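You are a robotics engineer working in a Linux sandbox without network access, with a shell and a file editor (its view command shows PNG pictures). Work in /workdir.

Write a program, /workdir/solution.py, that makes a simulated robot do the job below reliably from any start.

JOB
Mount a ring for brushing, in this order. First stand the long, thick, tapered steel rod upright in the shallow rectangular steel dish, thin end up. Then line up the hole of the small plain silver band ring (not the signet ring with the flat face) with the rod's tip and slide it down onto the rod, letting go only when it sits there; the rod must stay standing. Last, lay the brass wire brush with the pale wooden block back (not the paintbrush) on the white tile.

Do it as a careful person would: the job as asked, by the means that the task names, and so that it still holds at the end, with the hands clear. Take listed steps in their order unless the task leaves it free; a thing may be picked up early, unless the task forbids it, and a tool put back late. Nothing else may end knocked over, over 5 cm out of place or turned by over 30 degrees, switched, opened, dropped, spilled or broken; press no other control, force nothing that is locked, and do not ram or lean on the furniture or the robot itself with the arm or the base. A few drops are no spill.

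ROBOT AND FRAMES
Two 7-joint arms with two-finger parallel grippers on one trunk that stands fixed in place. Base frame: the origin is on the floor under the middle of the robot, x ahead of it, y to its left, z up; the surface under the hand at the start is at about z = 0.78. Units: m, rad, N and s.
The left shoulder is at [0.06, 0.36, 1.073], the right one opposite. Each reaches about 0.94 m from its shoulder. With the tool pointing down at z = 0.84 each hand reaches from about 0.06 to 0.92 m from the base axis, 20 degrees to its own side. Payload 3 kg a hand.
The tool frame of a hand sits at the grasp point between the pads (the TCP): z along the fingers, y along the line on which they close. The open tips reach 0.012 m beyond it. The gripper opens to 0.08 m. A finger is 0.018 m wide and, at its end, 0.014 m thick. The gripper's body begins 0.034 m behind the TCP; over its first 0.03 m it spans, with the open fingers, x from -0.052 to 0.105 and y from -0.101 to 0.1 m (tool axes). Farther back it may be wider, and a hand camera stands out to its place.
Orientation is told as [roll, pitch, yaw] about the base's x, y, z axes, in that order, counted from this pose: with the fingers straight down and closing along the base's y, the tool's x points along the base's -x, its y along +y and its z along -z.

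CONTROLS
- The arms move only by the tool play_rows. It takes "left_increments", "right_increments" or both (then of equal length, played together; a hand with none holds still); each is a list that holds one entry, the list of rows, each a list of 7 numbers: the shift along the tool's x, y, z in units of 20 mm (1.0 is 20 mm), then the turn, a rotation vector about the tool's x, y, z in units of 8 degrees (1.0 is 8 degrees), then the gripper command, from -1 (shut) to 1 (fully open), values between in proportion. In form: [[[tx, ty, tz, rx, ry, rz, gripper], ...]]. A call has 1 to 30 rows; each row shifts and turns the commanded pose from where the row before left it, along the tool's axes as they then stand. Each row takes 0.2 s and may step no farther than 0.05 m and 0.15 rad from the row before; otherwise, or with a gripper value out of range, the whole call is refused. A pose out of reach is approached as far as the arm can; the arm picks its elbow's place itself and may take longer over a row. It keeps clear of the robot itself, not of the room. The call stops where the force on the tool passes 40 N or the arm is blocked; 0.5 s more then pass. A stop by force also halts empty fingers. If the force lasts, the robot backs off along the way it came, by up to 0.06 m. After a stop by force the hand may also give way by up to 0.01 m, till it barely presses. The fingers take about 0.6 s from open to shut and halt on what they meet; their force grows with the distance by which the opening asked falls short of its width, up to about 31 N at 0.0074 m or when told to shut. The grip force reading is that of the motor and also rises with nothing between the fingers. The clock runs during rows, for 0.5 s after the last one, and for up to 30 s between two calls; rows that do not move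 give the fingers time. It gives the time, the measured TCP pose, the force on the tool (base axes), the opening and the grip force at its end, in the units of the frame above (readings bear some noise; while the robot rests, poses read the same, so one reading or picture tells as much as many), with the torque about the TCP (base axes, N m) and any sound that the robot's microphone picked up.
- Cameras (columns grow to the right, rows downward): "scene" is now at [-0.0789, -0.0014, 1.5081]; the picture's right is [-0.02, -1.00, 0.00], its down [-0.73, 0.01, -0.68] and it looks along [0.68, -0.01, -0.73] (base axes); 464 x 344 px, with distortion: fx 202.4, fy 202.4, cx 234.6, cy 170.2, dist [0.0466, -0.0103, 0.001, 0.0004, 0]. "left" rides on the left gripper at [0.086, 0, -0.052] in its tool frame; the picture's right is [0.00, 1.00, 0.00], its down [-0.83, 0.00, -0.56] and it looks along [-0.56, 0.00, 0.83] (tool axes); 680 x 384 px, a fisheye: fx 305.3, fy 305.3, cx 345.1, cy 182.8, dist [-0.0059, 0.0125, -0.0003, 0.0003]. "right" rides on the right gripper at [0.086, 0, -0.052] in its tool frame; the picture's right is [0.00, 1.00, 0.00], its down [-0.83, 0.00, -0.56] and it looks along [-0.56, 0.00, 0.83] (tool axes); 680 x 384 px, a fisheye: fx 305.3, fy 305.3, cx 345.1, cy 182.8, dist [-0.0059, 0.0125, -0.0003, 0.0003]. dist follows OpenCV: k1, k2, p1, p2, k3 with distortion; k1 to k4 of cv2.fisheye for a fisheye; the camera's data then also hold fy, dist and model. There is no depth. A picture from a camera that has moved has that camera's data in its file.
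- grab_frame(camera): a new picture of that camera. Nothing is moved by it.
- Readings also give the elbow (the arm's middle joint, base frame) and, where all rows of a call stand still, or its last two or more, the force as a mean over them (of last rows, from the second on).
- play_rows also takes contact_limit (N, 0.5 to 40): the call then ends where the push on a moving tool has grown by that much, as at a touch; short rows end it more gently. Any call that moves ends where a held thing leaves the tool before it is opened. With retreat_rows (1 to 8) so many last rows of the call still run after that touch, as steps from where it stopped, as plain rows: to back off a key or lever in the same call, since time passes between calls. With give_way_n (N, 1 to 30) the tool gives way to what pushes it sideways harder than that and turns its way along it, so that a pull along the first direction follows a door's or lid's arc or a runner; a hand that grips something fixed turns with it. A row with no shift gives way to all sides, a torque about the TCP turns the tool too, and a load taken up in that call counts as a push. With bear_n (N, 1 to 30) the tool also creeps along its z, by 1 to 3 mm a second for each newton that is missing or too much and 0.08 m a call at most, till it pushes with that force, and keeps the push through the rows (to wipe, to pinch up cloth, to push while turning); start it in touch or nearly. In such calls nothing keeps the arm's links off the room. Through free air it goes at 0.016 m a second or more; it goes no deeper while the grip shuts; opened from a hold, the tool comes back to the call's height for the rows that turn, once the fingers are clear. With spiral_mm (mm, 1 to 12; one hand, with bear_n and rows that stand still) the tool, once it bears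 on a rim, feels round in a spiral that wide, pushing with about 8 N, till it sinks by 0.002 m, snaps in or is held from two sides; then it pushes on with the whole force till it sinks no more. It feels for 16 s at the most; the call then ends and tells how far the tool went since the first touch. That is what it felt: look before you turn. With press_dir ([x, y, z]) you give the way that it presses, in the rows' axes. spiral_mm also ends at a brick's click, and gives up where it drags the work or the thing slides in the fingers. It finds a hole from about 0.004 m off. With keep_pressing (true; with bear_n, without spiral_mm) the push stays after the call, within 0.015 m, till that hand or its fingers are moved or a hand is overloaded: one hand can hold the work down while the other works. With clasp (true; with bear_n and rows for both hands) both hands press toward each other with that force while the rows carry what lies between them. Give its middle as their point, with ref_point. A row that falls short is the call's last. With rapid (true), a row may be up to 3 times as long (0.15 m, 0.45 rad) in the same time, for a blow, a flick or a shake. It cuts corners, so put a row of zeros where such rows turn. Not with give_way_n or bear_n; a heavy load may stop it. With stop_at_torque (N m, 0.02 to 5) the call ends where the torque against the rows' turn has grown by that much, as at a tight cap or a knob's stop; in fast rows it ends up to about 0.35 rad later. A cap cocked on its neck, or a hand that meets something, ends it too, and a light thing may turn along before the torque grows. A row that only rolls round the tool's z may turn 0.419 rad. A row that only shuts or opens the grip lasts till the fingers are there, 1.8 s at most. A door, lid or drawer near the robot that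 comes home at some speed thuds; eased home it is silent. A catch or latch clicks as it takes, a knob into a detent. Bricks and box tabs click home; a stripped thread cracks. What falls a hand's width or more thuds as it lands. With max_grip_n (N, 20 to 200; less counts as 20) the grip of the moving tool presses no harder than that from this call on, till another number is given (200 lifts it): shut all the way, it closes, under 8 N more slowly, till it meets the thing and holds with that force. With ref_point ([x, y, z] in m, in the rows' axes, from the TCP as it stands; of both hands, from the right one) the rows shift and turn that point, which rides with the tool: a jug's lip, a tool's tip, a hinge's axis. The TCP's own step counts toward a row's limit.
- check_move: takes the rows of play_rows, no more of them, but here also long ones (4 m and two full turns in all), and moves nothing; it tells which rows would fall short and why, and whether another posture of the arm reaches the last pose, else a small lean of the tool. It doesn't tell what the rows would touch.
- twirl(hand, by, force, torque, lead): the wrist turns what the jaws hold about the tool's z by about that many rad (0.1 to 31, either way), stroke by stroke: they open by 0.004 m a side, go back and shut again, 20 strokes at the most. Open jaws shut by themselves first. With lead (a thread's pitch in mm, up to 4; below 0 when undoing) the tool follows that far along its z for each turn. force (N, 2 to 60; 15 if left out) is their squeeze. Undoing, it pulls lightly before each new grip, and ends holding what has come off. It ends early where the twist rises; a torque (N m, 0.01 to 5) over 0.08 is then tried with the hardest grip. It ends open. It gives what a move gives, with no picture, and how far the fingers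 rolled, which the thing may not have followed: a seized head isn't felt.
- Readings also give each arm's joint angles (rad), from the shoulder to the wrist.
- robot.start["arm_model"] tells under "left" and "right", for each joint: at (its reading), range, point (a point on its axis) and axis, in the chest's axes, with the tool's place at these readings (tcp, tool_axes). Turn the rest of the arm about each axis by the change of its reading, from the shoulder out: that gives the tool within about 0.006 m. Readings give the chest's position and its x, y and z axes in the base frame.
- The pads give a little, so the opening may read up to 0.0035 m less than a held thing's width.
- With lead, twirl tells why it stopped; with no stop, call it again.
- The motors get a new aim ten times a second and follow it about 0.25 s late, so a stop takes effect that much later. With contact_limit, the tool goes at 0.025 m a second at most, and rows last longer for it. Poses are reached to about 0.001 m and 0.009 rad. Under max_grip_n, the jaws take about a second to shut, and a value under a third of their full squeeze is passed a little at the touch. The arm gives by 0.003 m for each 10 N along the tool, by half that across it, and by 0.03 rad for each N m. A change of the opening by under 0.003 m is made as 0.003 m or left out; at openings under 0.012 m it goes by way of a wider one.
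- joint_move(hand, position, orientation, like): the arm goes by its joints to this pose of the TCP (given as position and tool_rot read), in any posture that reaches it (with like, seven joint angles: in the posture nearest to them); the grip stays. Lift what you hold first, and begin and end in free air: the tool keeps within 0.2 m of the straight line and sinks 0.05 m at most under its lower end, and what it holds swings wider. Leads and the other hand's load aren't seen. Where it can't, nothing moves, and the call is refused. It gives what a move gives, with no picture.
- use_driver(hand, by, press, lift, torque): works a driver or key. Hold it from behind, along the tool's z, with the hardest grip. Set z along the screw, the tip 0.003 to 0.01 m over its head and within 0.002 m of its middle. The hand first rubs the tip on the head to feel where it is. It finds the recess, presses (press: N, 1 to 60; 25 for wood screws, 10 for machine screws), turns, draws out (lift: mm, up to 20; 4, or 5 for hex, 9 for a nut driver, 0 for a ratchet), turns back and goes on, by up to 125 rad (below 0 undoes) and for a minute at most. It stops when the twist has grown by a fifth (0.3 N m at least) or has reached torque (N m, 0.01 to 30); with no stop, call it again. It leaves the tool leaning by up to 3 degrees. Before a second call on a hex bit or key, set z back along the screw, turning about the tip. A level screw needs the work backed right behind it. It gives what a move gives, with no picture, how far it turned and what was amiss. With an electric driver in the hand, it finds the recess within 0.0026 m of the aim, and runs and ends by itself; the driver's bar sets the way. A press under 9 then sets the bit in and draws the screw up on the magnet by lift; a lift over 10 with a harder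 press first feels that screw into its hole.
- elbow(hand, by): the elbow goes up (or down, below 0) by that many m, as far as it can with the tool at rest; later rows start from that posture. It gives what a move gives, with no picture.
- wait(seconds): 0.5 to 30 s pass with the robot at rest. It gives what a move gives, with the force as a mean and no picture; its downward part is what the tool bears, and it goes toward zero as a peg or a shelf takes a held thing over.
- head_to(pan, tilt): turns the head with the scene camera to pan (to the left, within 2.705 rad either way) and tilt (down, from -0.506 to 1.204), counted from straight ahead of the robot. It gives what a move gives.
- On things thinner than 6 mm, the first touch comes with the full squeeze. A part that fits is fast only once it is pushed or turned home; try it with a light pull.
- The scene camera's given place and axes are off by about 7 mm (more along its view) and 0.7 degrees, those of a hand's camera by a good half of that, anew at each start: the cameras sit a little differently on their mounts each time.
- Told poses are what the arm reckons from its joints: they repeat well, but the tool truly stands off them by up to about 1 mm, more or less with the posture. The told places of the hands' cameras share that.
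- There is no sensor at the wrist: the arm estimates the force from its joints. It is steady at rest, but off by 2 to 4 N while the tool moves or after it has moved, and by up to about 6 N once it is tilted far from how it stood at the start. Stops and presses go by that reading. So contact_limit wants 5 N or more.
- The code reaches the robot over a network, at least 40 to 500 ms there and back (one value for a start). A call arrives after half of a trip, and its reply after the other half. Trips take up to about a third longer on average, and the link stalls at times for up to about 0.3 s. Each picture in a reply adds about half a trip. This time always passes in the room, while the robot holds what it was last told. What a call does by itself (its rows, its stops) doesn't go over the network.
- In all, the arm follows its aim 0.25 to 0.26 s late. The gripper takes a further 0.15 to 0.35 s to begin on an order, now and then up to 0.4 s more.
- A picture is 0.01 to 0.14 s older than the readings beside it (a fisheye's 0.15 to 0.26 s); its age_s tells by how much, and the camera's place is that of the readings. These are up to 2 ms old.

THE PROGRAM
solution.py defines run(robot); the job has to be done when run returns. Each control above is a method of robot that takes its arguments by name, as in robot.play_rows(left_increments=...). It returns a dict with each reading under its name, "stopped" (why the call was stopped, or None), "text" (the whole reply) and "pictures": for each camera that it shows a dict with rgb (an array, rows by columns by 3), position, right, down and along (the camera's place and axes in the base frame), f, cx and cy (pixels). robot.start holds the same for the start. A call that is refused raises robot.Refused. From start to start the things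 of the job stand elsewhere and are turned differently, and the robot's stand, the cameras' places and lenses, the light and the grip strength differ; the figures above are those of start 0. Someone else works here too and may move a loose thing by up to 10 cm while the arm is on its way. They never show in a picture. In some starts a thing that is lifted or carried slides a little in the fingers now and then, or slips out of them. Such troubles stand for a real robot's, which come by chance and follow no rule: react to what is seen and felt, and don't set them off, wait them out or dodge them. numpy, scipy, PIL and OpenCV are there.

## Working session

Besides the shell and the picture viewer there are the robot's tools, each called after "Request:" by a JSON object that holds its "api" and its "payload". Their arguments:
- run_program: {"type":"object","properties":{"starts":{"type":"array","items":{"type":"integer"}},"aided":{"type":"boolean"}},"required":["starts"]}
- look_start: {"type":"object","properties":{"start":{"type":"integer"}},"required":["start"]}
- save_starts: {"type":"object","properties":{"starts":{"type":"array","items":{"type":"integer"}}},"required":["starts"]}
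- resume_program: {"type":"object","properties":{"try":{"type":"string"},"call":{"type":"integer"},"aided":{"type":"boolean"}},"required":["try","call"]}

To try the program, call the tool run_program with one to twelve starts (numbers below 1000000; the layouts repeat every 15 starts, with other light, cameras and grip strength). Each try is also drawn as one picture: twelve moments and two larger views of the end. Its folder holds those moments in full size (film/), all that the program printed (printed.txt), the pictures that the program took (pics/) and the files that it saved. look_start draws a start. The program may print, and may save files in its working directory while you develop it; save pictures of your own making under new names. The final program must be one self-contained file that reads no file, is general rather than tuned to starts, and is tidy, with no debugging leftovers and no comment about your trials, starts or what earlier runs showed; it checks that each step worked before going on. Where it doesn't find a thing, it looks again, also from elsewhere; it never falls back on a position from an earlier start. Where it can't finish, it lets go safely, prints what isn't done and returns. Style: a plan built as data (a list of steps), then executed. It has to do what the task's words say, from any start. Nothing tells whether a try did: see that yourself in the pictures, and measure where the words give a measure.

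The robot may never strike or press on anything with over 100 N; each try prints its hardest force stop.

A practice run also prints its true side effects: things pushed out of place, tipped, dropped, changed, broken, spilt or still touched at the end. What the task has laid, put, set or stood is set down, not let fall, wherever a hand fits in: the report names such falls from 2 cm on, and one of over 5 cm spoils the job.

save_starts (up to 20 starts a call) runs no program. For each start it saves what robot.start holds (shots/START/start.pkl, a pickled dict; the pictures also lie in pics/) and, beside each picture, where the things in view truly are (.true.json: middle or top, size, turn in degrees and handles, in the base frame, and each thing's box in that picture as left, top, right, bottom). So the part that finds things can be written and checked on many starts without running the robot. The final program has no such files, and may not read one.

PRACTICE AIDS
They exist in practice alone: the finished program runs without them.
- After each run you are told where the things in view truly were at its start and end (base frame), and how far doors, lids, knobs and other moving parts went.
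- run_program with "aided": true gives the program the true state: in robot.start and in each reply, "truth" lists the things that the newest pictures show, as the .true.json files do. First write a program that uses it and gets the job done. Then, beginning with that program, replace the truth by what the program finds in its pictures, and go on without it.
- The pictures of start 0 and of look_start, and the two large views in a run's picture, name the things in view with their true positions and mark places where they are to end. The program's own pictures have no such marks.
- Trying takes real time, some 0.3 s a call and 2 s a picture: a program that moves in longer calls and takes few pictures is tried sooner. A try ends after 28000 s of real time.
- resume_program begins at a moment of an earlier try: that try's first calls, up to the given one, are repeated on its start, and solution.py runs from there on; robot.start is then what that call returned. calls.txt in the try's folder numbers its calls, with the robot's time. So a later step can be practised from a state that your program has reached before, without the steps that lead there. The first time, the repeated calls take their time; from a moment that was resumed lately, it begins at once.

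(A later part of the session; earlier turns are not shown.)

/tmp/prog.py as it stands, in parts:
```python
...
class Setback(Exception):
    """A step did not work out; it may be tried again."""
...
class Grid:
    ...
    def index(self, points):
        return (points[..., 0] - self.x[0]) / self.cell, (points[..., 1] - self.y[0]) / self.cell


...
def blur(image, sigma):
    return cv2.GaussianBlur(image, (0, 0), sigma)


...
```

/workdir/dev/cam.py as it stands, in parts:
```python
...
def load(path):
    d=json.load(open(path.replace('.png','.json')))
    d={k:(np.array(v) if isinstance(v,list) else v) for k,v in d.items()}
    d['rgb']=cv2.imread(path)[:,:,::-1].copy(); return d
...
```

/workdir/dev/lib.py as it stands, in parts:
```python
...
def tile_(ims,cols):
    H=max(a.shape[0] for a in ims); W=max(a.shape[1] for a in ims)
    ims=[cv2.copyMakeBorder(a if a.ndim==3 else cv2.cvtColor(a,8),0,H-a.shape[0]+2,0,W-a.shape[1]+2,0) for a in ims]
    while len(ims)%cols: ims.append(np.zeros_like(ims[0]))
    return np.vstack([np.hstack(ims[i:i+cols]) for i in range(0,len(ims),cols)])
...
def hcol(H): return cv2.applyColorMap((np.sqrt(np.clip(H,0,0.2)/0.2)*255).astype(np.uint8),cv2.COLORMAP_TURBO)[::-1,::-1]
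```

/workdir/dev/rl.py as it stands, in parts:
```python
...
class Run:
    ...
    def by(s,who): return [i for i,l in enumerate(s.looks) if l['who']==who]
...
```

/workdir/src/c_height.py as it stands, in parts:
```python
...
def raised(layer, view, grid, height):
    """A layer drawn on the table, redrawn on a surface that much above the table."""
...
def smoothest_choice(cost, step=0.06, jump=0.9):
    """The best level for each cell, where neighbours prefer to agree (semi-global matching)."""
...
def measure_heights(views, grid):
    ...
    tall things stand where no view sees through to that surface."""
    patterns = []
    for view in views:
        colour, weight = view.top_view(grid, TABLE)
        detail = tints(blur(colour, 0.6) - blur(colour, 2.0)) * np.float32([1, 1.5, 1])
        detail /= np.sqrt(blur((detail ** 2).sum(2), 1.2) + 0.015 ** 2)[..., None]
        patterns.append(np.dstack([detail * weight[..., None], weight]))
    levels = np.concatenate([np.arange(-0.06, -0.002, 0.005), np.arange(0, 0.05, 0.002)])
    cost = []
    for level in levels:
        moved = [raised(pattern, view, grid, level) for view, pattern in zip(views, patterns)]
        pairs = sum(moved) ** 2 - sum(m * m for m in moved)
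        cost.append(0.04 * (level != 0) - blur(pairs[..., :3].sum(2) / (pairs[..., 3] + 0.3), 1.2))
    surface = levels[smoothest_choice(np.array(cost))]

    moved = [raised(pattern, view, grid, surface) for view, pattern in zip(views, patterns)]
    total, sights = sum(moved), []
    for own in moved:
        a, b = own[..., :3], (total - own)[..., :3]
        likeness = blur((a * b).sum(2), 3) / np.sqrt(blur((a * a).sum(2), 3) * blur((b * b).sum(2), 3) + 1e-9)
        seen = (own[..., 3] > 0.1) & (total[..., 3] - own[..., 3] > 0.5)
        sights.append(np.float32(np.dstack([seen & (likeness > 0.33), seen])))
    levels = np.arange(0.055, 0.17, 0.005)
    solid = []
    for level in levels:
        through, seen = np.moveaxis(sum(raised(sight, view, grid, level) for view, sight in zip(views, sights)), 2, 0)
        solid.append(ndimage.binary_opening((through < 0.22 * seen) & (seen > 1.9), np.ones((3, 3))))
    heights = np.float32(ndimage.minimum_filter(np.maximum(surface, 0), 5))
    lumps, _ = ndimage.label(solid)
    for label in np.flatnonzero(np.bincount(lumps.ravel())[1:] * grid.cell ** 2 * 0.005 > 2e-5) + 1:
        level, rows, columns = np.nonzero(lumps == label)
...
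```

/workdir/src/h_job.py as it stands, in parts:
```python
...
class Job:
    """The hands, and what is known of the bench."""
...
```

```bash
cd /workdir; cat src/h_job.py; cat dev/build.sh dev/tail.py dev/lib.py dev/rl.py dev/sm.sh
```

```text
# ---------------------------------------------------------------- the job

# Camera places over one half of the table: x, distance to the side, azimuth of the camera's side of the tool, tilt.
LOOKOUTS = [(0.46, 0.14, 2.84, 0.3), (0.45, 0.40, 3.64, 0.3), (0.28, 0.33, 3.34, 0.5), (0.28, 0.08, 2.34, 0.5), (0.38, 0.22, 1.57, 0.5),
            (0.44, 0.02, 0.54, 0.5), (0.63, 0.06, -0.06, 0.55), (0.64, 0.28, 0.44, 0.55), (0.60, 0.22, 1.54, 0.5)]
AZIMUTHS = np.radians(np.arange(0, 360, 10))


class Job:
    """The hands, and what is known of the bench."""

    def __init__(self, robot):
        self.hands = [Hand(robot, side) for side in SIDES]
        self.terrain = Terrain(np.full(Terrain.grid.shape, TALLEST, np.float32))
        self.calibrated = self.surveyed = self.ring_mounted = False
        self.hands_free, self.surveys = True, 0
        self.rod = self.tip = self.dish = self.ring = self.brush = self.tile = self.tile_shape = None
        self.route = self.held = self.taken = None

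    @property
    def obstacles(self):
        return self.terrain if self.tip is None else self.terrain.painted(self.tip, self.tip, 0.02, float(self.tip[2] - TABLE))

    def go(self, route):
        """Brings a hand to the start of its route, with the other one out of the way."""
        if route is None:
            raise Setback("the place is out of reach or too cramped")
        self.route = route
        for hand in self.hands:
            if hand is not route.hand:
                self.park(hand)
        route.hand.travel(route, self.obstacles)
        return route

    def park(self, hand):
        if not is_parked(hand):
            hand.travel(best_route(hand, [Route([parking(hand)])], self.obstacles, hand.opening), self.obstacles)

    def view_from(self, hand, camera, azimuth, tilt):
        """A picture from about this camera place, or None if the hand cannot get there."""
        routes = []
        for rise in (0.0, 0.05, 0.1):
            for swing in (0.0, -0.5, 0.5):
                axes = leaning(azimuth + swing, tilt)
                position = camera + rise * UP - axes @ CAMERA_IN_TOOL
                if self.obstacles.room(placed(np.vstack([BODY_POINTS, finger_points(0.08)]), position, axes), 0.04) > 0.04:
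                    routes.append(Route([(position, axes)], -40 * rise - 4 * abs(swing)))
        with suppress(Setback):
            self.go(best_route(hand, routes, self.obstacles, hand.opening) if routes else None)
            return hand.look()

    def choose(self, takes, gives, terrain, opening):
        """The best way to take a thing, for a hand that can also bring it where it belongs."""
        options = []
        for hand in self.hands:
            for detail in {route.detail for route in takes}:
                take = best_route(hand, [route for route in takes if route.detail == detail], terrain, opening)
                give = take and best_route(hand, gives(detail), self.terrain, opening)
                if give:
                    options.append((take.merit + 0.5 * give.merit, take))
        return max(options, key=lambda option: option[0])[1] if options else None

    def pick(self, pose, widths, held, outline_points):
        """Comes down on a thing, shuts the fingers, checks by their opening that they have it, and lifts it."""
        hand = self.route.hand
        hand.move(*stack(pose, 0.02)[0])
        if hand.move(*pose, step=0.002, touch=8):
            raise Setback("the fingers met something on the way down")
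        hand.grip(0.0)
        if not widths[0] < hand.width < widths[1]:
            raise Setback("the fingers did not close on the thing")
        self.taken, self.held = hand.pose, held.gripped_at(hand.pose)
        hand.load = (outline_points - hand.pose[0]) @ hand.pose[1]
        hand.shift(0.02 * UP, step=0.005)
        hand.shift(0.04 * UP, step=0.015)


def parking(hand):
    sign = SIDES[hand.side]
    return np.array([0.30, sign * 0.60, 1.15]), leaning(np.pi + sign * 0.7, 0.0)


def is_parked(hand):
    return np.linalg.norm(hand.pose[0] - parking(hand)[0]) < 0.02


def need(**things):
    for name, thing in things.items():
        if thing is None:
            raise Setback(f"the {name} is not to be seen")


def stack(pose, *rises):
    return [(pose[0] + rise * UP, pose[1]) for rise in rises]


def offset_from(thing, point):
    """How far a point is from the middle of a thing, along it and across it."""
    return np.abs((point - thing.place) @ heading(thing.yaw + np.array([0, np.pi / 2])).T)


def survey(job):
    """Looks over the bench with both hand cameras, each time from other places, and finds the things and what stands in the way."""
    views, shift = [], min(job.surveys, 1) * 0.03 * heading(2.4 * job.surveys)
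    job.surveys += 1
    for hand in job.hands:
        sign = SIDES[hand.side]
        hand.grip(0.08)
        views += filter(None, [job.view_from(hand, shift + (x, sign * y, 1.12), sign * azimuth, tilt) for x, y, azimuth, tilt in LOOKOUTS])
    job.calibrated = job.calibrated or calibrate(views)
    if not job.calibrated or len(views) < len(LOOKOUTS):
        raise Setback("the pictures do not cover the table")
    job.terrain = Terrain(measure_heights(views, Terrain.grid))
    job.dish = locate(DISH, views, WORK_AREA)
    job.tip = None if job.tip is None else find_standing_rod(views, job.tip)
    job.rod = find_lying_rod(views, job.terrain) if job.tip is None else None
    job.ring_mounted = job.tip is not None and ring_on_rod(views, job.tip) > 0.25
    job.ring = None if job.ring_mounted else locate(RING, views, WORK_AREA)
    if job.tile_shape is None:
        job.tile, job.tile_shape = find_tile(views, job.dish)
    else:
        job.tile = locate(job.tile_shape, views, WORK_AREA)
    job.brush = job.tile and locate(LAID_BRUSH, views, around(job.tile.place, 0.015)) or locate(BRUSH, views, WORK_AREA)
    job.surveyed = True


# ---------------------------------------------------------------- the rod

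def rod_stands(job):
    return job.tip is not None and (job.dish is None or all(offset_from(job.dish, job.tip) < np.array(DISH_SIZE) / 2))


def rod_grip(rod, lean):
    """The rod is taken at its point of balance, with the camera toward its thin end."""
    axes = leaning(rod.yaw, -lean)
    return rod.place - 0.0048 * axes[:, 2], axes


def rod_routes(dish, held):
    """Ways to look down at the dish past the rod, stand the rod there and draw back."""
    routes = []
    for azimuth in AZIMUTHS:
        position, axes = held.upright_at(np.append(dish.place[:2], TABLE + DISH_FLOOR + ROD_BALANCE), azimuth)
        back, side = -heading(azimuth), heading(azimuth + np.pi / 2)
        poses = [(position + offset, axes) for offset in (0.05 * UP, 0 * UP, 0.09 * back, 0.12 * back + 0.1 * UP)]
        routes += [Route([(position + 0.07 * back + way * 0.11 * side + 0.08 * UP, leaning(azimuth, 0.8))] + poses, 0.0, azimuth) for way in (-1, 1)]
    return routes


def take_rod(job):
    need(rod=job.rod, dish=job.dish)
    rod, opening = job.rod, 0.05
    base, axis = lying_rod(rod.place, rod.yaw)
    terrain = job.terrain.painted(base, base + ROD_LENGTH * axis, 0.02, 0.0)

    def gives(lean):
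        return rod_routes(job.dish, Held(rod.place, axis).gripped_at(rod_grip(rod, lean)))

    takes = [Route(stack(rod_grip(rod, lean), 0.12, 0.0), 4 * lean, lean) for lean in (0.2, 0.1, 0.0)]
    route = job.go(job.choose(takes, gives, terrain, opening))
    hand = route.hand
    views = [hand.look()]
    hand.grip(opening)
    hand.move(*stack(route.poses[1], 0.035)[0])
    rod = fit_lying_rod(views + [hand.look()], rod, 0.0)
    if rod.score < 0.4 or np.cos(rod.yaw - job.rod.yaw) < 0.9:
        raise Setback("the rod is no longer where it was")
    base, axis = lying_rod(rod.place, rod.yaw)
    job.pick(rod_grip(rod, route.detail), (0.0182, 0.0212), Held(rod.place, axis), base + np.linspace(0, ROD_LENGTH, 12)[:, None] * axis)


def stand_rod(job):
    hand = job.route.hand
    azimuth = job.go(best_route(hand, rod_routes(job.dish, job.held), job.terrain, 0.07)).detail
    job.dish = locate(DISH, [hand.look()], around(job.dish.place, 0.12))
    need(dish=job.dish)
    foot = np.append(job.dish.place[:2], TABLE + DISH_FLOOR)

    def upright(rise):
        return held.upright_at(foot + (ROD_BALANCE + rise) * UP, azimuth)

    held = job.held
    hand.move(*upright(0.055))
    held = fit_held_rod(hand.look(), job.held, hand.width)
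    for _ in range(4):
        hand.move(*upright(0.03))
        if not hand.move(*upright(-0.012), step=0.0015, touch=6):
            raise Setback("the rod found no floor")
        view = hand.look()
        held = fit_held_rod(view, job.held, hand.width)
        balance, axis = held.seen_from(view)
        if np.arccos(axis[2]) < 0.03:
            break
        hand.shift(0.02 * UP, step=0.01)
    else:
        raise Setback("the rod does not stay upright in the fingers")
    if balance[2] - ROD_BALANCE > foot[2] + 0.009:
        raise Setback("the rod came down on something above the floor of the dish")
    job.tip = np.append(balance[:2], foot[2] + ROD_LENGTH)
    hand.grip(0.03)
    hand.grip(0.07)
    hand.shift(-0.09 * heading(azimuth), step=0.012)
    views = [hand.look()]
    hand.shift(-0.03 * heading(azimuth) + 0.1 * UP)
    views.append(hand.look())
    job.dish = locate(DISH, views, around(foot, 0.12))
    need(dish=job.dish)
    if fit_standing_rod(views, job.tip, 0.004)[1] < 0.45 or not rod_stands(job):
        raise Setback("the rod is not standing in the dish")


# ---------------------------------------------------------------- the ring

def ring_grip(ring, azimuth, tilt):
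    """The fingers lean, so that the camera can see through the ring, and end just above the table."""
    return np.append(ring.place[:2], TABLE + 0.012 * np.cos(tilt) + 0.009 * np.sin(tilt) + 0.0017), leaning(azimuth, tilt)


def ring_routes(tip, held):
    """Ways to look at the rod's tip from both sides, lower the ring onto the rod and draw back."""
    routes = []
    for azimuth in AZIMUTHS:
        position, axes = held.upright_at(tip, azimuth)
        back, side = -heading(azimuth), heading(azimuth + np.pi / 2)
        offsets = (0.03 * back + 0.05 * side + 0.035 * UP, 0.05 * back + 0.035 * UP, 0.03 * back - 0.05 * side + 0.035 * UP,
                   -RING_SEAT * UP, 0.06 * back - RING_SEAT * UP)
        routes.append(Route([(position + offset, axes) for offset in offsets], 0.0, azimuth))
    return routes


def take_ring(job):
    need(ring=job.ring)
    ring, opening = job.ring, 0.03
    terrain = job.obstacles.painted(ring.place, ring.place, 0.013, 0.0)

    def gives(tilt):
        return ring_routes(job.tip, Held(ring.place - RING_HEIGHT / 2 * UP, UP).gripped_at(ring_grip(ring, 0.0, tilt)))

    takes = [Route(stack(ring_grip(ring, azimuth, tilt), 0.08, 0.0), 2 * tilt, tilt) for azimuth in AZIMUTHS for tilt in (0.78, 0.6, 0.4)]
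    route = job.go(job.choose(takes, gives, terrain, opening))
    hand, azimuth = route.hand, bearing(route.poses[0][1][:, 2])
    hand.grip(opening)
    for rise in (0.05, 0.02):
        hand.move(*stack(ring_grip(ring, azimuth, route.detail), rise)[0])
        ring = locate(RING, [hand.look()], around(ring.place, 0.006), 0.6)
        need(ring=ring)
    job.pick(ring_grip(ring, azimuth, route.detail), (0.0135, 0.0175), Held(ring.place - RING_HEIGHT / 2 * UP, UP), ring.place[None] - RING_HEIGHT * UP)


def line_up_ring(job, hand, ahead):
    """Measures the rod's tip and the ring in the same pictures, and brings the ring just above the tip, or that much ahead of it."""
    route = job.go(best_route(hand, ring_routes(job.tip, job.held), job.terrain, 0.05))
    views = []
    for pose in route.poses[:3]:
        hand.move(*pose)
        views.append(hand.look())
    tip, score = fit_standing_rod(views, job.tip, 0.008, (0.12, ROD_LENGTH))
    if score < 0.35:
        raise Setback("the rod is no longer where it stood")
    job.tip, job.held = tip, fit_held_ring(views, job.held)
    above = tip + ahead * heading(route.detail)
    hand.move(*job.held.upright_at(above + 0.03 * UP, route.detail))
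    hand.home_in(*job.held.upright_at(above + 0.012 * UP, route.detail))


def mount_ring(job):
    hand = job.route.hand
    for ahead in (0.0, 0.0, 0.0012, -0.0012):
        line_up_ring(job, hand, ahead)
        touched = hand.shift(-(RING_SEAT + 0.02) * UP, step=0.0015, touch=5)
        depth = job.tip[2] - (hand.pose[0] + hand.pose[1] @ job.held.point)[2]
        if touched and depth > RING_SEAT - 0.006:
            break
        hand.shift((depth + 0.03) * UP, step=0.004)
    else:
        raise Setback("the ring did not slide down to its seat")
    back = -heading(job.route.detail)
    hand.grip(0.045)
    hand.shift(0.06 * back, step=0.01)
    views = [hand.look()]
    hand.shift(0.02 * back + 0.06 * UP)
    views.append(hand.look())
    job.tip, score = fit_standing_rod(views, job.tip, 0.004)
    job.ring_mounted = score > 0.35 and ring_on_rod(views, job.tip) > 0.3
    if not job.ring_mounted:
        raise Setback("the ring is not sitting on the standing rod")


# ---------------------------------------------------------------- the brush

def brush_lies(job):
    return bool(job.brush and job.tile) and all(offset_from(job.tile, job.brush.place) < (0.022, 0.015))


def brush_grip(brush, swing, tilt):
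    return brush.place - 0.007 * UP, leaning(brush.yaw + swing, tilt)


def brush_routes(tile, held):
    return [Route(stack(held.upright_at(tile.place + BRUSH_SIZE[2] * UP, tile.yaw + swing), 0.08, 0.0)) for swing in (0.0, np.pi)]


def take_brush(job):
    need(brush=job.brush, tile=job.tile)
    brush, opening = job.brush, 0.05
    half = BRUSH_SIZE[0] / 2 * heading(brush.yaw)
    terrain = job.obstacles.painted(brush.place - 0.75 * half, brush.place + 0.75 * half, 0.024, 0.0)

    def gives(way):
        return brush_routes(job.tile, Held(brush.place, UP).gripped_at(brush_grip(brush, *way)))

    takes = [Route(stack(brush_grip(brush, swing, tilt), 0.08, 0.0), 0.0, (swing, tilt)) for swing in (0.0, np.pi) for tilt in (0.0, 0.25, 0.5)]
    route = job.go(job.choose(takes, gives, terrain, opening))
    hand = route.hand
    hand.grip(opening)
    hand.shift(-0.03 * UP)
    brush = locate(BRUSH, [hand.look()], around(brush.place, 0.01), 0.45)
    need(brush=brush)
    brush.yaw += np.pi * (np.cos(brush.yaw - job.brush.yaw) < 0)
    job.pick(brush_grip(brush, *route.detail), (0.018, 0.028), Held(brush.place, UP), brush.place - BRUSH_SIZE[2] * UP + np.outer((-1, 0, 1), half))


def lay_brush(job):
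    hand = job.route.hand
    for _ in range(3):
        route = job.go(best_route(hand, brush_routes(job.tile, job.held), job.obstacles, 0.05))
        tile = locate(job.tile_shape, [hand.look()], around(job.tile.place, 0.12), 0.75)
        need(tile=tile)
        if np.linalg.norm(tile.place - job.tile.place) < 0.006:
            break
        job.tile = tile
    hand.move(*stack(route.poses[1], 0.03)[0])
    if not hand.shift(-0.042 * UP, step=0.0014, touch=6):
        raise Setback("the brush found no floor")
    hand.grip(0.06)
    hand.shift(0.12 * UP)
    job.brush = locate(LAID_BRUSH, [hand.look()], around(job.tile.place, 0.015))
    if not brush_lies(job):
        raise Setback("the brush is not lying on the tile")


# ---------------------------------------------------------------- the plan

def free_hands(job):
    """Sets a held thing down where it was taken, opens the fingers and lifts the hands clear."""
    for hand in job.hands:
        if hand.load is not None:
            with suppress(Setback):
                job.go(best_route(hand, [Route(stack(job.taken, 0.06))], job.obstacles, 0.0))
        if hand.load is not None:
            hand.move(np.append(hand.aim[0][:2], job.taken[0][2] - 0.008), step=0.0015, touch=10)
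        if hand.opening == 0:
            hand.grip(max(0.03, hand.width + 0.02))
        with suppress(Setback):
            hand.shift(np.clip(1.06 - hand.pose[0][2], 0, 0.15) * UP)
    job.hands_free = True


def park_hands(job):
    for hand in job.hands:
        job.park(hand)


@dataclass
class Step:
    what: str
    actions: tuple
    is_done: object


PLAN = [
    Step("free the hands", (free_hands,), lambda job: job.hands_free),
    Step("look over the bench", (survey,), lambda job: job.surveyed),
    Step("stand the rod in the dish", (take_rod, stand_rod), rod_stands),
    Step("slide the ring onto the rod", (take_ring, mount_ring), lambda job: job.ring_mounted),
    Step("lay the brush on the tile", (take_brush, lay_brush), brush_lies),
    Step("draw the hands back", (park_hands,), lambda job: all(map(is_parked, job.hands))),
]
MOST_SETBACKS = 7


def run(robot):
    """Works at the first step that is not done. After a setback the hands are freed and the bench is looked over again."""
    job, setbacks = Job(robot), 0
    while setbacks < MOST_SETBACKS and (step := next((step for step in PLAN if not step.is_done(job)), None)):
        try:
            for action in step.actions:
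                action(job)
        except (Setback, robot.Refused) as trouble:
            print(f"Could not {step.what}: {trouble}")
            setbacks += 1
            job.hands_free = job.surveyed = False
            if job.route:
                job.route.hand.mishaps.append(job.route.posture)
    if setbacks == MOST_SETBACKS:
        for action in (free_hands, park_hands):
            with suppress(Setback, robot.Refused):
                action(job)
        print("Not done:", "; ".join(step.what for step in PLAN[2:] if not step.is_done(job)) or "the last look over the bench")
cd /workdir; cat src/*.py > solution.py; [ "$1" = final ] || cat dev/tail.py >> solution.py; python3 -c "import solution"; wc -l solution.py


# ===== development logging =====
import sys as _sys, pickle as _pickle, time as _time, functools as _ft, traceback as _tb
_LOG = {'looks': [], 'calls': [], 'truth': {}}
np.set_printoptions(precision=4, suppress=True, linewidth=200)
def _fmt(x):
    if isinstance(x, Found): return 'Found(%s yaw%.1f s%.2f)' % (x.place, np.degrees(x.yaw), x.score)
    if isinstance(x, Held): return 'Held(%s %s)' % (x.point * 1000, x.axis)
    if isinstance(x, Route): return 'Route(%s m%.2f d%s az%.0f q%s)' % (x.hand.side, x.merit, None if x.detail is None else np.round(x.detail, 2), np.degrees(bearing(x.poses[0][1][:, 2] + x.poses[0][1][:, 0] * 0.01)), x.posture.round(2))
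    if isinstance(x, (tuple, list)): return '(' + ', '.join(_fmt(v) for v in x) + ')'
    if isinstance(x, Shape): return x.name
    if isinstance(x, (float, np.floating)): return '%.3f' % x
    return str(x)[:80]
def _wrap(name):
    f = globals().get(name)
    if f is None: return
    @_ft.wraps(f)
    def g(*a, **k):
        t = _time.time(); r = f(*a, **k)
        def ids(v):
            if isinstance(v, View): return ('V', v.n)
            if isinstance(v, list) and v and isinstance(v[0], View): return ('VS', [u.n for u in v])
            if isinstance(v, (Held, Found)): return (type(v).__name__, dict(v.__dict__))
            if isinstance(v, Shape): return ('Shape', v.name)
            if isinstance(v, tuple): return tuple(ids(u) for u in v)
            return v if isinstance(v, (np.ndarray, float, int, np.floating, type(None))) else None
        _LOG['calls'].append((name, [ids(v) for v in a], ids(r)))
        print('  ', name, _fmt(a[0]) if isinstance(a[0], Shape) else '', '->', _fmt(r), '%.1fs' % (_time.time() - t)); return r
    globals()[name] = g
for _n in ('locate', 'find_lying_rod', 'fit_lying_rod', 'fit_held_rod', 'fit_standing_rod', 'fit_held_ring', 'find_tile', 'calibrate', 'ring_on_rod', 'find_standing_rod', 'find_ring', 'find_brush', 'fit_tip', 'fit_loose_ring'): _wrap(_n)
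_choose = Job.choose
def _c(self, *a, **k):
    r = _choose(self, *a, **k); print('   choose', _fmt(r)); return r
class _Spy:
    def __init__(s, r): s._r = r; s.start = r.start; s.Refused = r.Refused; s.n = 0; s.clock = 0
    def __getattr__(s, name):
        def call(**k):
            s.n += 1
            try: r = getattr(s._r, name)(**k)
            except s._r.Refused as e: print('  REFUSED', s.n, name, str(e)[:200]); s.n -= 1; raise
            s.last = r; s.clock = r.get('clock', s.clock)
            if r.get('stopped'): print('  STOP call', s.n, name, r['stopped'][:90], [(r[h + '_position'], r[h + '_contact_force'], r[h + '_gripper_width']) for h in SIDES if h + '_increments' in k or k.get('hand') == h])
            return r
        return call
_search = search
def search(*a, **k):
    r = _search(*a, **k)
    if _tb.extract_stack()[-2].name.startswith('fit_held'): print('     score %.2f' % r[1], r[0])
    return r
_settle = Hand.settle_up
def _s(self, reply, *a, **k):
    aim = self.aim
    try: return _settle(self, reply, *a, **k)
    except Setback as e:
        print('  SETBACK call', self.robot.n, self.side, e, 'aim', aim[0], 'pose', self.pose[0], self.joints, 'w', self.width, reply['text'][:200].replace('\n', ' ')); raise
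Hand.settle_up = _s
_go = Job.go
def _g(self, route):
    if route is not None and _tb.extract_stack()[-2].name != 'view_from': print('   go', _fmt(route), 'clock', route.hand.robot.clock)
    try: return _go(self, route)
    except Setback as e: print('   go failed:', e); raise
Job.go = _g
_look = Hand.look
_NAMES = {'ring mandrel': 'rod', 'plain band ring': 'ring', 'steel dish': 'dish', 'brass wire brush': 'brush', 'white tile': 'tile'}
def _l(self):
    v = _look(self); v.n = len(_LOG['looks']); tr = self.robot.last.get('truth') or []
    tr = {_NAMES[t['name']]: t for t in tr if t['name'] in _NAMES}
    who = [f.name for f in _tb.extract_stack()[:-1] if not f.name.startswith('<')][-1]
    pic = {k: x for k, x in v.picture.items() if k != 'rgb'}
    _LOG['looks'].append(dict(side=self.side, pic=pic, call=self.robot.n, tool=self.pose, width=self.width, truth=tr, who=who, mount=self.mount))
    if who != 'view_from': print('  look', v.n, 'call', self.robot.n, who, self.pose[0], 'w', self.width, {k: (t.get('centre'), t.get('tilt'), t['yaw']) for k, t in tr.items() if k in who})
    return v
Hand.look = _l
_home = Hand.home_in
def _h(self, *a):
    _home(self, *a)
    if self.robot.start.get('truth'):
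        tr = {t['name']: t for t in self.robot.grab_frame(camera=self.side)['truth']}
        r, m = tr.get('plain band ring'), tr.get('ring mandrel')
        if r and m: print('  ALIGN', (np.array(r['centre']) - m['centre'])[:2] * 1000, 'tilt', r.get('tilt'), 'resid', (a[0] - self.pose[0]) * 1000)
Hand.home_in = _h
_run = run
def run(robot):
    out = _sys.stdout; _sys.stdout = open('log.txt', 'w', buffering=1); spy = _Spy(robot)
    try: _run(spy)
    except Exception: _tb.print_exc(file=_sys.stdout); _tb.print_exc(file=out)
    finally:
        print('END clock', spy.clock); _pickle.dump(_LOG, open('log.pkl', 'wb')); _sys.stdout = out
        print(''.join(l for l in open('log.txt') if not l.startswith(' '))[-700:])
import glob,pickle,json,sys,time,numpy as np,cv2
_src=''.join(open(f).read() for f in sorted(glob.glob('/workdir/src/*.py')))
open('/tmp/prog.py','w').write(_src); sys.path.insert(0,'/tmp')
import prog; from prog import *
SURV={int(f.split('start')[1].split('/')[0]):f for f in glob.glob('/workdir/runs/01[12]_start*/survey.pkl')}
def survey(s,cal=True):
    pics,tr=pickle.load(open(SURV[s],'rb'))
    m={'left':np.zeros(6),'right':np.zeros(6)}
    if cal:
        try: m=pickle.load(open(f'/tmp/cal{s}.pkl','rb'))
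        except FileNotFoundError:
            calibrate([View(p,m[c],t,0.08) for c,p,t in pics]); pickle.dump(m,open(f'/tmp/cal{s}.pkl','wb'))
    return [View(p,m[c],t,0.08) for c,p,t in pics],tr,m
def rgb8(col): return np.clip(np.exp(col)-12,0,255).astype(np.uint8)[:,:,::-1].copy()
def tile_(ims,cols):
    H=max(a.shape[0] for a in ims); W=max(a.shape[1] for a in ims)
    ims=[cv2.copyMakeBorder(a if a.ndim==3 else cv2.cvtColor(a,8),0,H-a.shape[0]+2,0,W-a.shape[1]+2,0) for a in ims]
    while len(ims)%cols: ims.append(np.zeros_like(ims[0]))
    return np.vstack([np.hstack(ims[i:i+cols]) for i in range(0,len(ims),cols)])
def heights(s):
    try: return np.load(f'/tmp/H{s}.npy')
    except FileNotFoundError:
        H=measure_heights(survey(s)[0],Grid(WORK_AREA,0.002)); np.save(f'/tmp/H{s}.npy',H); return H
def hcol(H): return cv2.applyColorMap((np.sqrt(np.clip(H,0,0.2)/0.2)*255).astype(np.uint8),cv2.COLORMAP_TURBO)[::-1,::-1]
import sys; sys.path.insert(0,'/workdir/dev')
from lib import *
import os
np.set_printoptions(precision=4,suppress=True,linewidth=200)
class Run:
    def __init__(s,d):
        s.d=d if d.startswith('/') else '/workdir/runs/'+d
        s.L=pickle.load(open(s.d+'/log.pkl','rb')); s.looks=s.L['looks']; s.calls=s.L['calls']
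        s.files={}
        for f in glob.glob(s.d+'/pics/*_left.json')+glob.glob(s.d+'/pics/*_right.json'):
            s.files.setdefault(tuple(np.round(json.load(open(f))['position'],4)),[]).append(f[:-4]+'png')
    def file(s,n):
        key=tuple(np.round(s.looks[n]['pic']['position'],4))
        fs=sorted(s.files[key],key=lambda f:int(os.path.basename(f).split('_')[0]))
        k=sum(tuple(np.round(l['pic']['position'],4))==key for l in s.looks[:n])
        return fs[min(k,len(fs)-1)]
    def bgr(s,n): return cv2.imread(s.file(n))
    def view(s,n):
        l=s.looks[n]; p=dict(l['pic']); p['rgb']=s.bgr(n)[:,:,::-1]
        return View(p,l['mount'],l['tool'],l['width'])
    def by(s,who): return [i for i,l in enumerate(s.looks) if l['who']==who]
if __name__=='__main__':
    out,cols,scale=sys.argv[1],int(sys.argv[2]),float(sys.argv[3]); ims=[]
    for a in sys.argv[4:]:
        d,ns=a.split(':'); r=Run(d)
        for n in ns.split(','):
            im=cv2.resize(r.bgr(int(n)),None,fx=scale,fy=scale,interpolation=cv2.INTER_AREA); cv2.putText(im,n,(3,14),0,0.5,(0,255,255),1); ims.append(im)
    cv2.imwrite(out,tile_(ims,cols))
# summary of runs: sh dev/sm.sh 016
for d in /workdir/runs/$1_start*; do echo "== $(basename $d)"; grep -E "^[A-Z]|STOP|SETB|REFUSED|ALIGN|go |Error|score|ring_on|fit_stand|None" $d/log.txt | sed -e 's/play_rows stopped in row/row/; s/the force on the tool changed by as much as was asked; the[a-z ]*/touch /' | cut -c1-${2:-150}; done
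```

```bash
cd /workdir; python3 - <<'E'
import re
p='src/c_height.py'; s=open(p).read()
old=s[s.index("    cost = []\n"):s.index("    levels = np.arange(0.055")]
new='''    cost = np.zeros((len(levels),) + grid.shape, np.float32)
    for k, level in enumerate(levels):
        total, squares = 0, 0
        for view, pattern in zip(views, patterns):
            moved = raised(pattern, view, grid, level)
            total, squares = total + moved, squares + moved ** 2
        pairs = total ** 2 - squares
        cost[k] = 0.04 * (level != 0) - blur(pairs[..., :3].sum(2) / (pairs[..., 3] + 0.3), 1.2)
    surface = levels[smoothest_choice(cost)]

    for view, pattern in zip(views, patterns):
        pattern[:] = raised(pattern, view, grid, surface)
    total, sights = sum(patterns), []
    for own in patterns:
        a, b = own[..., :3], (total - own)[..., :3]
        likeness = blur((a * b).sum(2), 3) / np.sqrt(blur((a * a).sum(2), 3) * blur((b * b).sum(2), 3) + 1e-9)
        seen = (own[..., 3] > 0.1) & (total[..., 3] - own[..., 3] > 0.5)
        sights.append(np.float32(np.dstack([seen & (likeness > 0.33), seen])))
'''
s=s.replace(old,new); open(p,'w').write(s)
p='src/h_job.py'; s=open(p).read()
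s=s.replace('''        raise Setback("the pictures do not cover the table")
    job.terrain''','''        raise Setback("the pictures do not cover the table")
    take_stock(job, views)


def take_stock(job, views):
    job.terrain''')
open(p,'w').write(s)
E
cat > dev/off.py <<'E'
import sys; sys.path.insert(0,'/workdir/dev')
from rl import *
class R: start=pickle.load(open('/workdir/shots/1/start.pkl','rb'))
def surveys(r):
    ids=r.by('view_from'); out=[[ids[0]]]
    for a,b in zip(ids,ids[1:]):
        if b!=a+1 or (r.looks[a]['side']=='left' and r.looks[b]['side']=='right'): out.append([])
        out[-1].append(b)
    return out
def truth(r,ids):
    t={}
    for i in ids: t.update(r.looks[i]['truth'])
    return t
def job_at(r,ids,tip=None):
    j=Job(R); j.tip=tip; vs=[r.view(i) for i in ids]; take_stock(j,vs); return j,vs
E
cat > /tmp/t.py <<'E'
from off import *
import resource
r=Run('016_start40'); S=surveys(r); print([(s[0],s[-1]) for s in S])
for ids in S[:3]:
    t=time.time(); j,vs=job_at(r,ids); print(j.rod,j.dish,time.time()-t,resource.getrusage(0).ru_maxrss/1e3)
    pickle.dump((j.terrain.heights,j.rod,j.dish),open(f'/tmp/s40_{ids[0]}.pkl','wb'))
    del vs
ims=[hcol(pickle.load(open(f'/tmp/s40_{ids[0]}.pkl','rb'))[0]) for ids in S[:3]]
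cv2.imwrite('/tmp/a.png',tile_(ims,2))
E
PYTHONPATH=dev python3 /tmp/t.py; grep -vE "^   +score" runs/016_start40/log.txt | cut -c1-170 | head -50
```

```text
   calibrate  -> True 51.4s
   locate dish -> Found([ 0.5981 -0.2367  0.798 ] yaw68.5 s1.17) 8.2s
   fit_lying_rod  -> Found([0.6808 0.0924 0.7898] yaw349.7 s0.54) 4.4s
   fit_lying_rod  -> Found([ 0.602  -0.3112  0.7898] yaw65.7 s0.29) 3.0s
   find_lying_rod  -> Found([0.6808 0.0924 0.7898] yaw349.7 s0.54) 18.7s
   locate ring -> Found([0.4962 0.0869 0.792 ] yaw4.3 s1.17) 3.3s
   find_tile  -> (Found([0.3004 0.1461 0.786 ] yaw4.0 s1.00), tile) 0.7s
   locate brush -> None 0.3s
   locate brush -> Found([ 0.3974 -0.3025  0.816 ] yaw91.5 s0.98) 2.8s
   go failed: the place is out of reach or too cramped
Could not stand the rod in the dish: the place is out of reach or too cramped
   locate dish -> Found([ 0.5981 -0.2367  0.798 ] yaw68.6 s1.17) 3.4s
   fit_lying_rod  -> Found([0.6802 0.0924 0.7898] yaw349.6 s0.54) 2.9s
   fit_lying_rod  -> Found([ 0.5487 -0.4717  0.7898] yaw182.9 s0.42) 2.0s
   find_lying_rod  -> Found([0.6802 0.0924 0.7898] yaw349.6 s0.54) 11.1s
   locate ring -> Found([0.4962 0.0866 0.792 ] yaw12.1 s1.21) 2.3s
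   locate tile -> Found([0.2996 0.1456 0.786 ] yaw4.2 s1.01) 3.8s
   locate brush -> None 0.3s
   locate brush -> Found([ 0.3976 -0.3024  0.816 ] yaw91.3 s0.99) 2.5s
   go failed: the place is out of reach or too cramped
Could not stand the rod in the dish: the place is out of reach or too cramped
   locate dish -> Found([ 0.5983 -0.2368  0.798 ] yaw68.6 s1.16) 6.8s
   fit_lying_rod  -> Found([0.681  0.0924 0.7898] yaw349.6 s0.54) 4.2s
   fit_lying_rod  -> Found([ 0.6025 -0.3111  0.7898] yaw66.2 s0.26) 3.4s
   find_lying_rod  -> Found([0.681  0.0924 0.7898] yaw349.6 s0.54) 17.0s
   locate ring -> Found([0.4962 0.0868 0.792 ] yaw70.4 s1.17) 3.2s
   locate tile -> Found([0.2995 0.1457 0.786 ] yaw4.3 s1.02) 6.6s
   locate brush -> None 0.1s
   locate brush -> Found([ 0.3975 -0.3023  0.816 ] yaw91.5 s0.97) 2.5s
   go Route(left m0.47 d0.2 az170 q[ 0.49  0.68 -0.13  1.46  0.13  1.21 -2.99]) clock 440.0
  look 54 call 273 take_rod [0.682  0.0924 0.9143] w 0.08 {'rod': ([0.685, 0.092, 0.789], 9, 169.0)}
  look 55 call 277 take_rod [0.6819 0.0925 0.8296] w 0.05 {'rod': ([0.685, 0.092, 0.789], 9, 169.0)}
   fit_lying_rod  -> Found([0.6807 0.0912 0.7898] yaw348.4 s0.49) 0.6s
   go Route(left m-0.35 d5.93 az-20 q[ 0.5   0.4   0.22  1.96 -1.54  0.31 -1.41]) clock 495.5
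  look 56 call 288 stand_rod [ 0.5659 -0.1074  0.97  ] w 0.0197 {'rod': ([0.57, -0.109, 0.969], 55, 160.0)}
   locate dish -> Found([ 0.5994 -0.2372  0.798 ] yaw68.2 s1.26) 0.3s
  look 57 call 291 stand_rod [ 0.5945 -0.2348  0.9453] w 0.0194 {'rod': ([0.598, -0.236, 0.945], 90, 30.0)}
   fit_held_rod  -> Held([-4.1539  1.2758  7.2616] [ 0.9814  0.0104 -0.1915]) 0.4s
  STOP call 293 play_rows stopped in row 24 (left hand): the force on the tool changed by as much as was asked; the  [([0.5947, -0.2344, 0.8949], [0.5, -0.3, -5.0], 0.019
  look 58 call 295 stand_rod [ 0.5948 -0.2343  0.8949] w 0.0194 {'rod': ([0.598, -0.236, 0.894], 89, 176.0)}
   fit_held_rod  -> Held([-4.2375  1.4067  6.7553] [ 0.9817  0.0131 -0.1901]) 0.5s
  look 59 call 300 stand_rod [ 0.5097 -0.2031  0.895 ] w 0.0704 {'rod': ([0.596, -0.235, 0.894], 90, -78.0)}
  look 60 call 303 stand_rod [ 0.4815 -0.193   0.9948] w 0.0704 {'rod': ([0.596, -0.235, 0.894], 90, -78.0)}
   locate dish -> Found([ 0.6001 -0.2375  0.798 ] yaw68.5 s1.17) 0.4s
   fit_standing_rod  -> ([ 0.5985 -0.2378  1.0037], 0.857) 0.9s
   go Route(right m0.75 d0.6 az-20 q[ 0.78  0.47  0.12  2.   -1.03  0.74 -1.11]) clock 530.6
  look 61 call 314 take_ring [0.4955 0.0868 0.8467] w 0.0304 {'ring': ([0.536, 0.055, 0.786], 0, 46.0)}
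   locate ring -> None 0.0s
Could not slide the ring onto the rod: the ring is not to be seen
   locate dish -> Found([ 0.5983 -0.2367  0.798 ] yaw68.5 s1.10) 3.2sTraceback (most recent call last):
  File "/tmp/t.py", line 1, in <module>
    from off import *
  File "/workdir/dev/off.py", line 2, in <module>
    from rl import *
  File "/workdir/dev/rl.py", line 2, in <module>
    from lib import *
  File "/workdir/dev/lib.py", line 1, in <module>
    import glob,pickle,json,sys,time,numpy as np,cv2
ModuleNotFoundError: No module named 'cv2'
```

View /tmp/a.png

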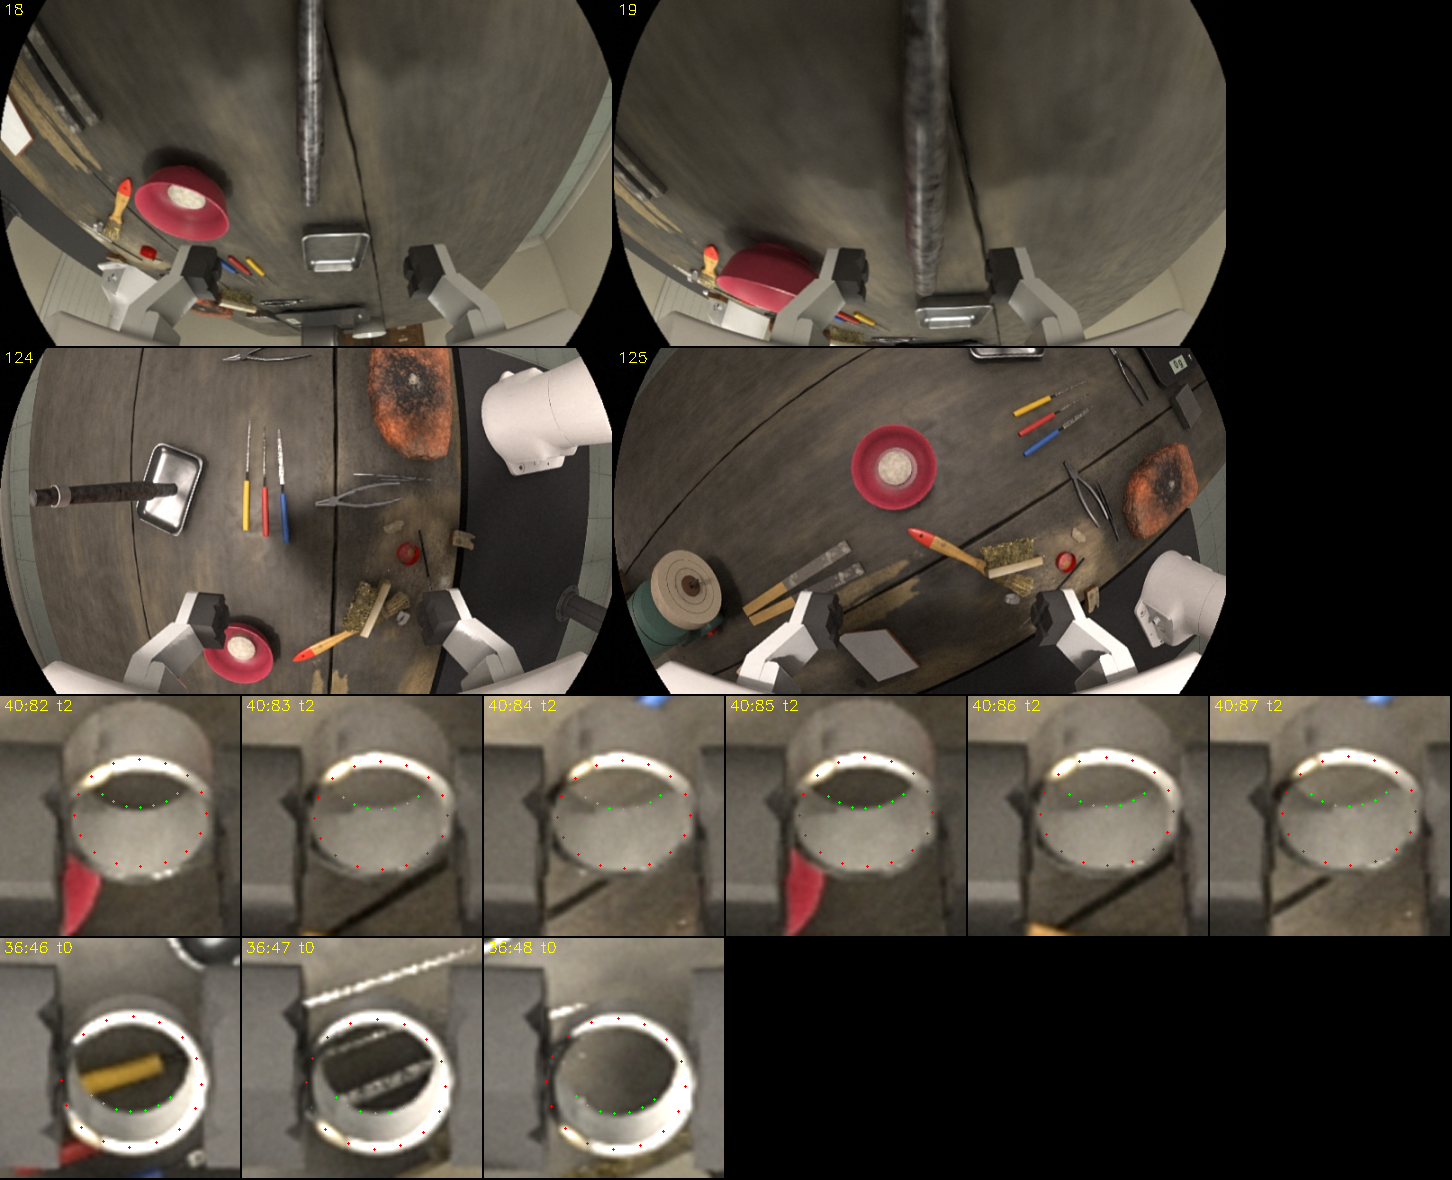

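```bash
cd /workdir; cat > dev/py <<'E'
#!/bin/sh
cd /workdir; PYTHONPATH=/workdir/dev:$PYTHONPATH exec python3 "$@"
E
chmod +x dev/py; dev/py /tmp/t.py
```

```text
[(0, 17), (18, 35), (36, 53), (62, 79), (94, 111), (120, 137), (138, 155)]
Found(place=array([0.6807, 0.0924, 0.7898]), yaw=np.float64(6.1019612790134365), score=np.float64(0.5347897104287905)) Found(place=array([ 0.5981, -0.2367,  0.798 ]), yaw=np.float64(1.1962598377840976), score=np.float64(1.1705366189360027)) 27.49608302116394 526.852
Found(place=array([0.6802, 0.0924, 0.7898]), yaw=np.float64(6.102254571200383), score=np.float64(0.541979212353369)) Found(place=array([ 0.5981, -0.2367,  0.798 ]), yaw=np.float64(1.1967539168659878), score=np.float64(1.1704134933893202)) 26.497299194335938 526.852
Found(place=array([0.681 , 0.0924, 0.7898]), yaw=np.float64(6.10253004848863), score=np.float64(0.5387404401885796)) Found(place=array([ 0.5983, -0.2368,  0.798 ]), yaw=np.float64(1.1966758071334156), score=np.float64(1.164435877482386)) 25.73177194595337 529.072
```

View /tmp/a.png

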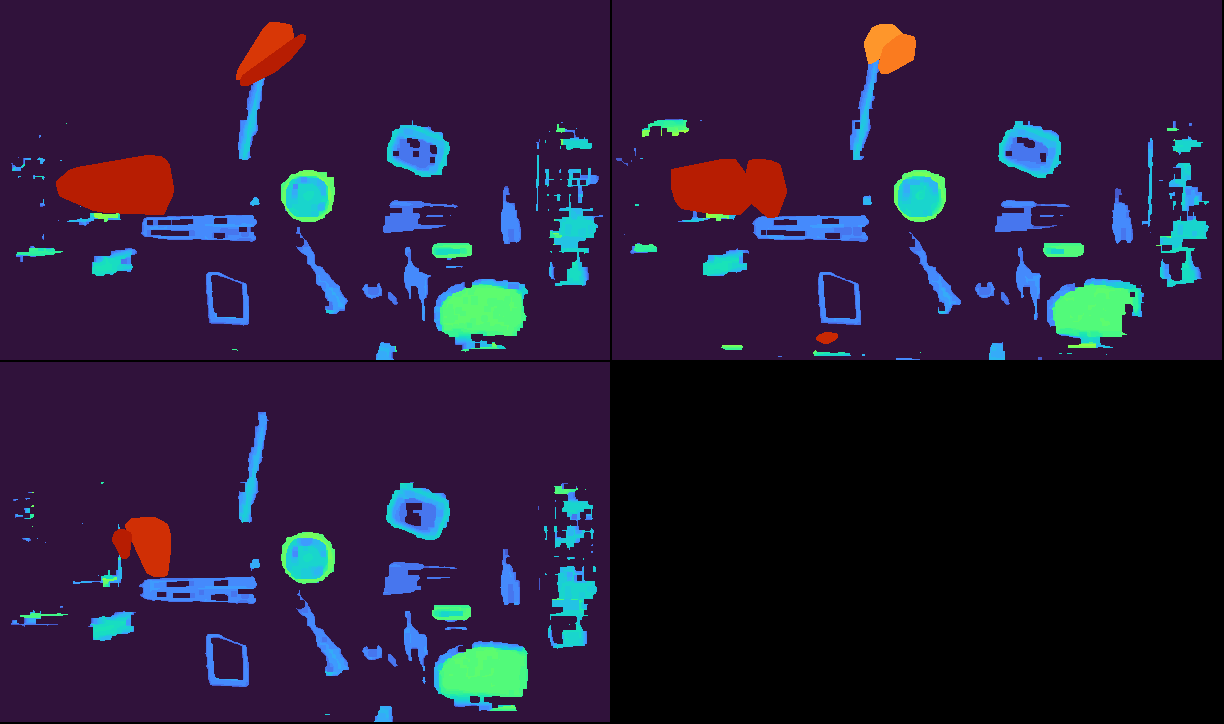

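```bash
cd /workdir; python3 - <<'E'
import json,glob
for s in (0,3,7):
    f=glob.glob(f'shots/{s}/pics/*scene*.true.json')[0]; T=json.load(open(f))
    T=T if isinstance(T,list) else T.get('things',T)
    for t in T:
        if s==0 or 'pol' in t['name'] or 'mop' in t['name']: print(s,t['name'],t.get('centre') or t.get('top'),t.get('size'),t.get('yaw'))
E
ls runs | tr '\n' ' '; df -h /tmp | tail -1; du -sh runs
```

```text
0 ring mandrel [0.669, 0.069, 0.789] [0.22, 0.023, 0.023] -118.0
0 done dish [0.664, -0.157, 0.784] [0.096, 0.066] 144.0
0 plain band ring [0.401, 0.166, 0.786] [0.017, 0.017, 0.012] 73.0
0 brass wire brush [0.241, -0.224, 0.798] [0.08, 0.025, 0.036] -165.0
0 white tile [0.295, 0.143, 0.786] [0.052, 0.07] -94.0
0 polishing mop [0.52, 0.283, 0.888] None None
0 bench polisher [0.52, 0.42, 0.859] [0.156, 0.125, 0.158] -90.0
0 fine emery stick [0.454, 0.199, 0.783] [0.221, 0.017, 0.007] -89.0
0 square needle file [0.489, -0.254, 0.783] [0.144, 0.008, 0.008] -92.0
0 coarse emery stick [0.428, 0.199, 0.783] [0.221, 0.017, 0.007] -93.0
0 steel dish [0.664, -0.157, 0.789] [0.11, 0.08, 0.018] 144.0
0 round needle file [0.467, -0.246, 0.783] [0.144, 0.008, 0.008] -89.0
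0 polisher switch [0.456, 0.385, 0.809] None None
0 flat needle file [0.445, -0.238, 0.783] [0.144, 0.008, 0.008] -86.0
0 rouge bar [0.37, 0.37, 0.791] [0.09, 0.025, 0.022] -75.0
0 pink plastic bowl [0.505, -0.015, 0.8] [0.096, 0.094, 0.041] -90.0
3 polishing mop [0.52, 0.283, 0.888] None None
3 bench polisher [0.52, 0.42, 0.859] [0.156, 0.125, 0.158] -90.0
3 polisher switch [0.455, 0.385, 0.809] None None
7 polishing mop [0.52, 0.283, 0.888] None None
7 bench polisher [0.52, 0.42, 0.859] [0.156, 0.125, 0.158] -90.0
7 polisher switch [0.456, 0.385, 0.809] None None
002_start0 003_start0 004_start0 005_start0 005_start1 006_start4 007_start4 008_start12 008_start4 008_start7 009_start7 010_start7 011_start15 012_start16 012_start17 012_start18 012_start19 012_start20 012_start21 012_start22 012_start23 012_start24 012_start25 012_start26 012_start29 013_start16 014_start0 014_start16 014_start4 015_start30 015_start31 015_start4 015_start7 016_start32 016_start33 016_start35 016_start36 016_start38 016_start39 016_start40 016_start41 /dev/vda        252G  2.4G   79G   3% /
888M	runs
```

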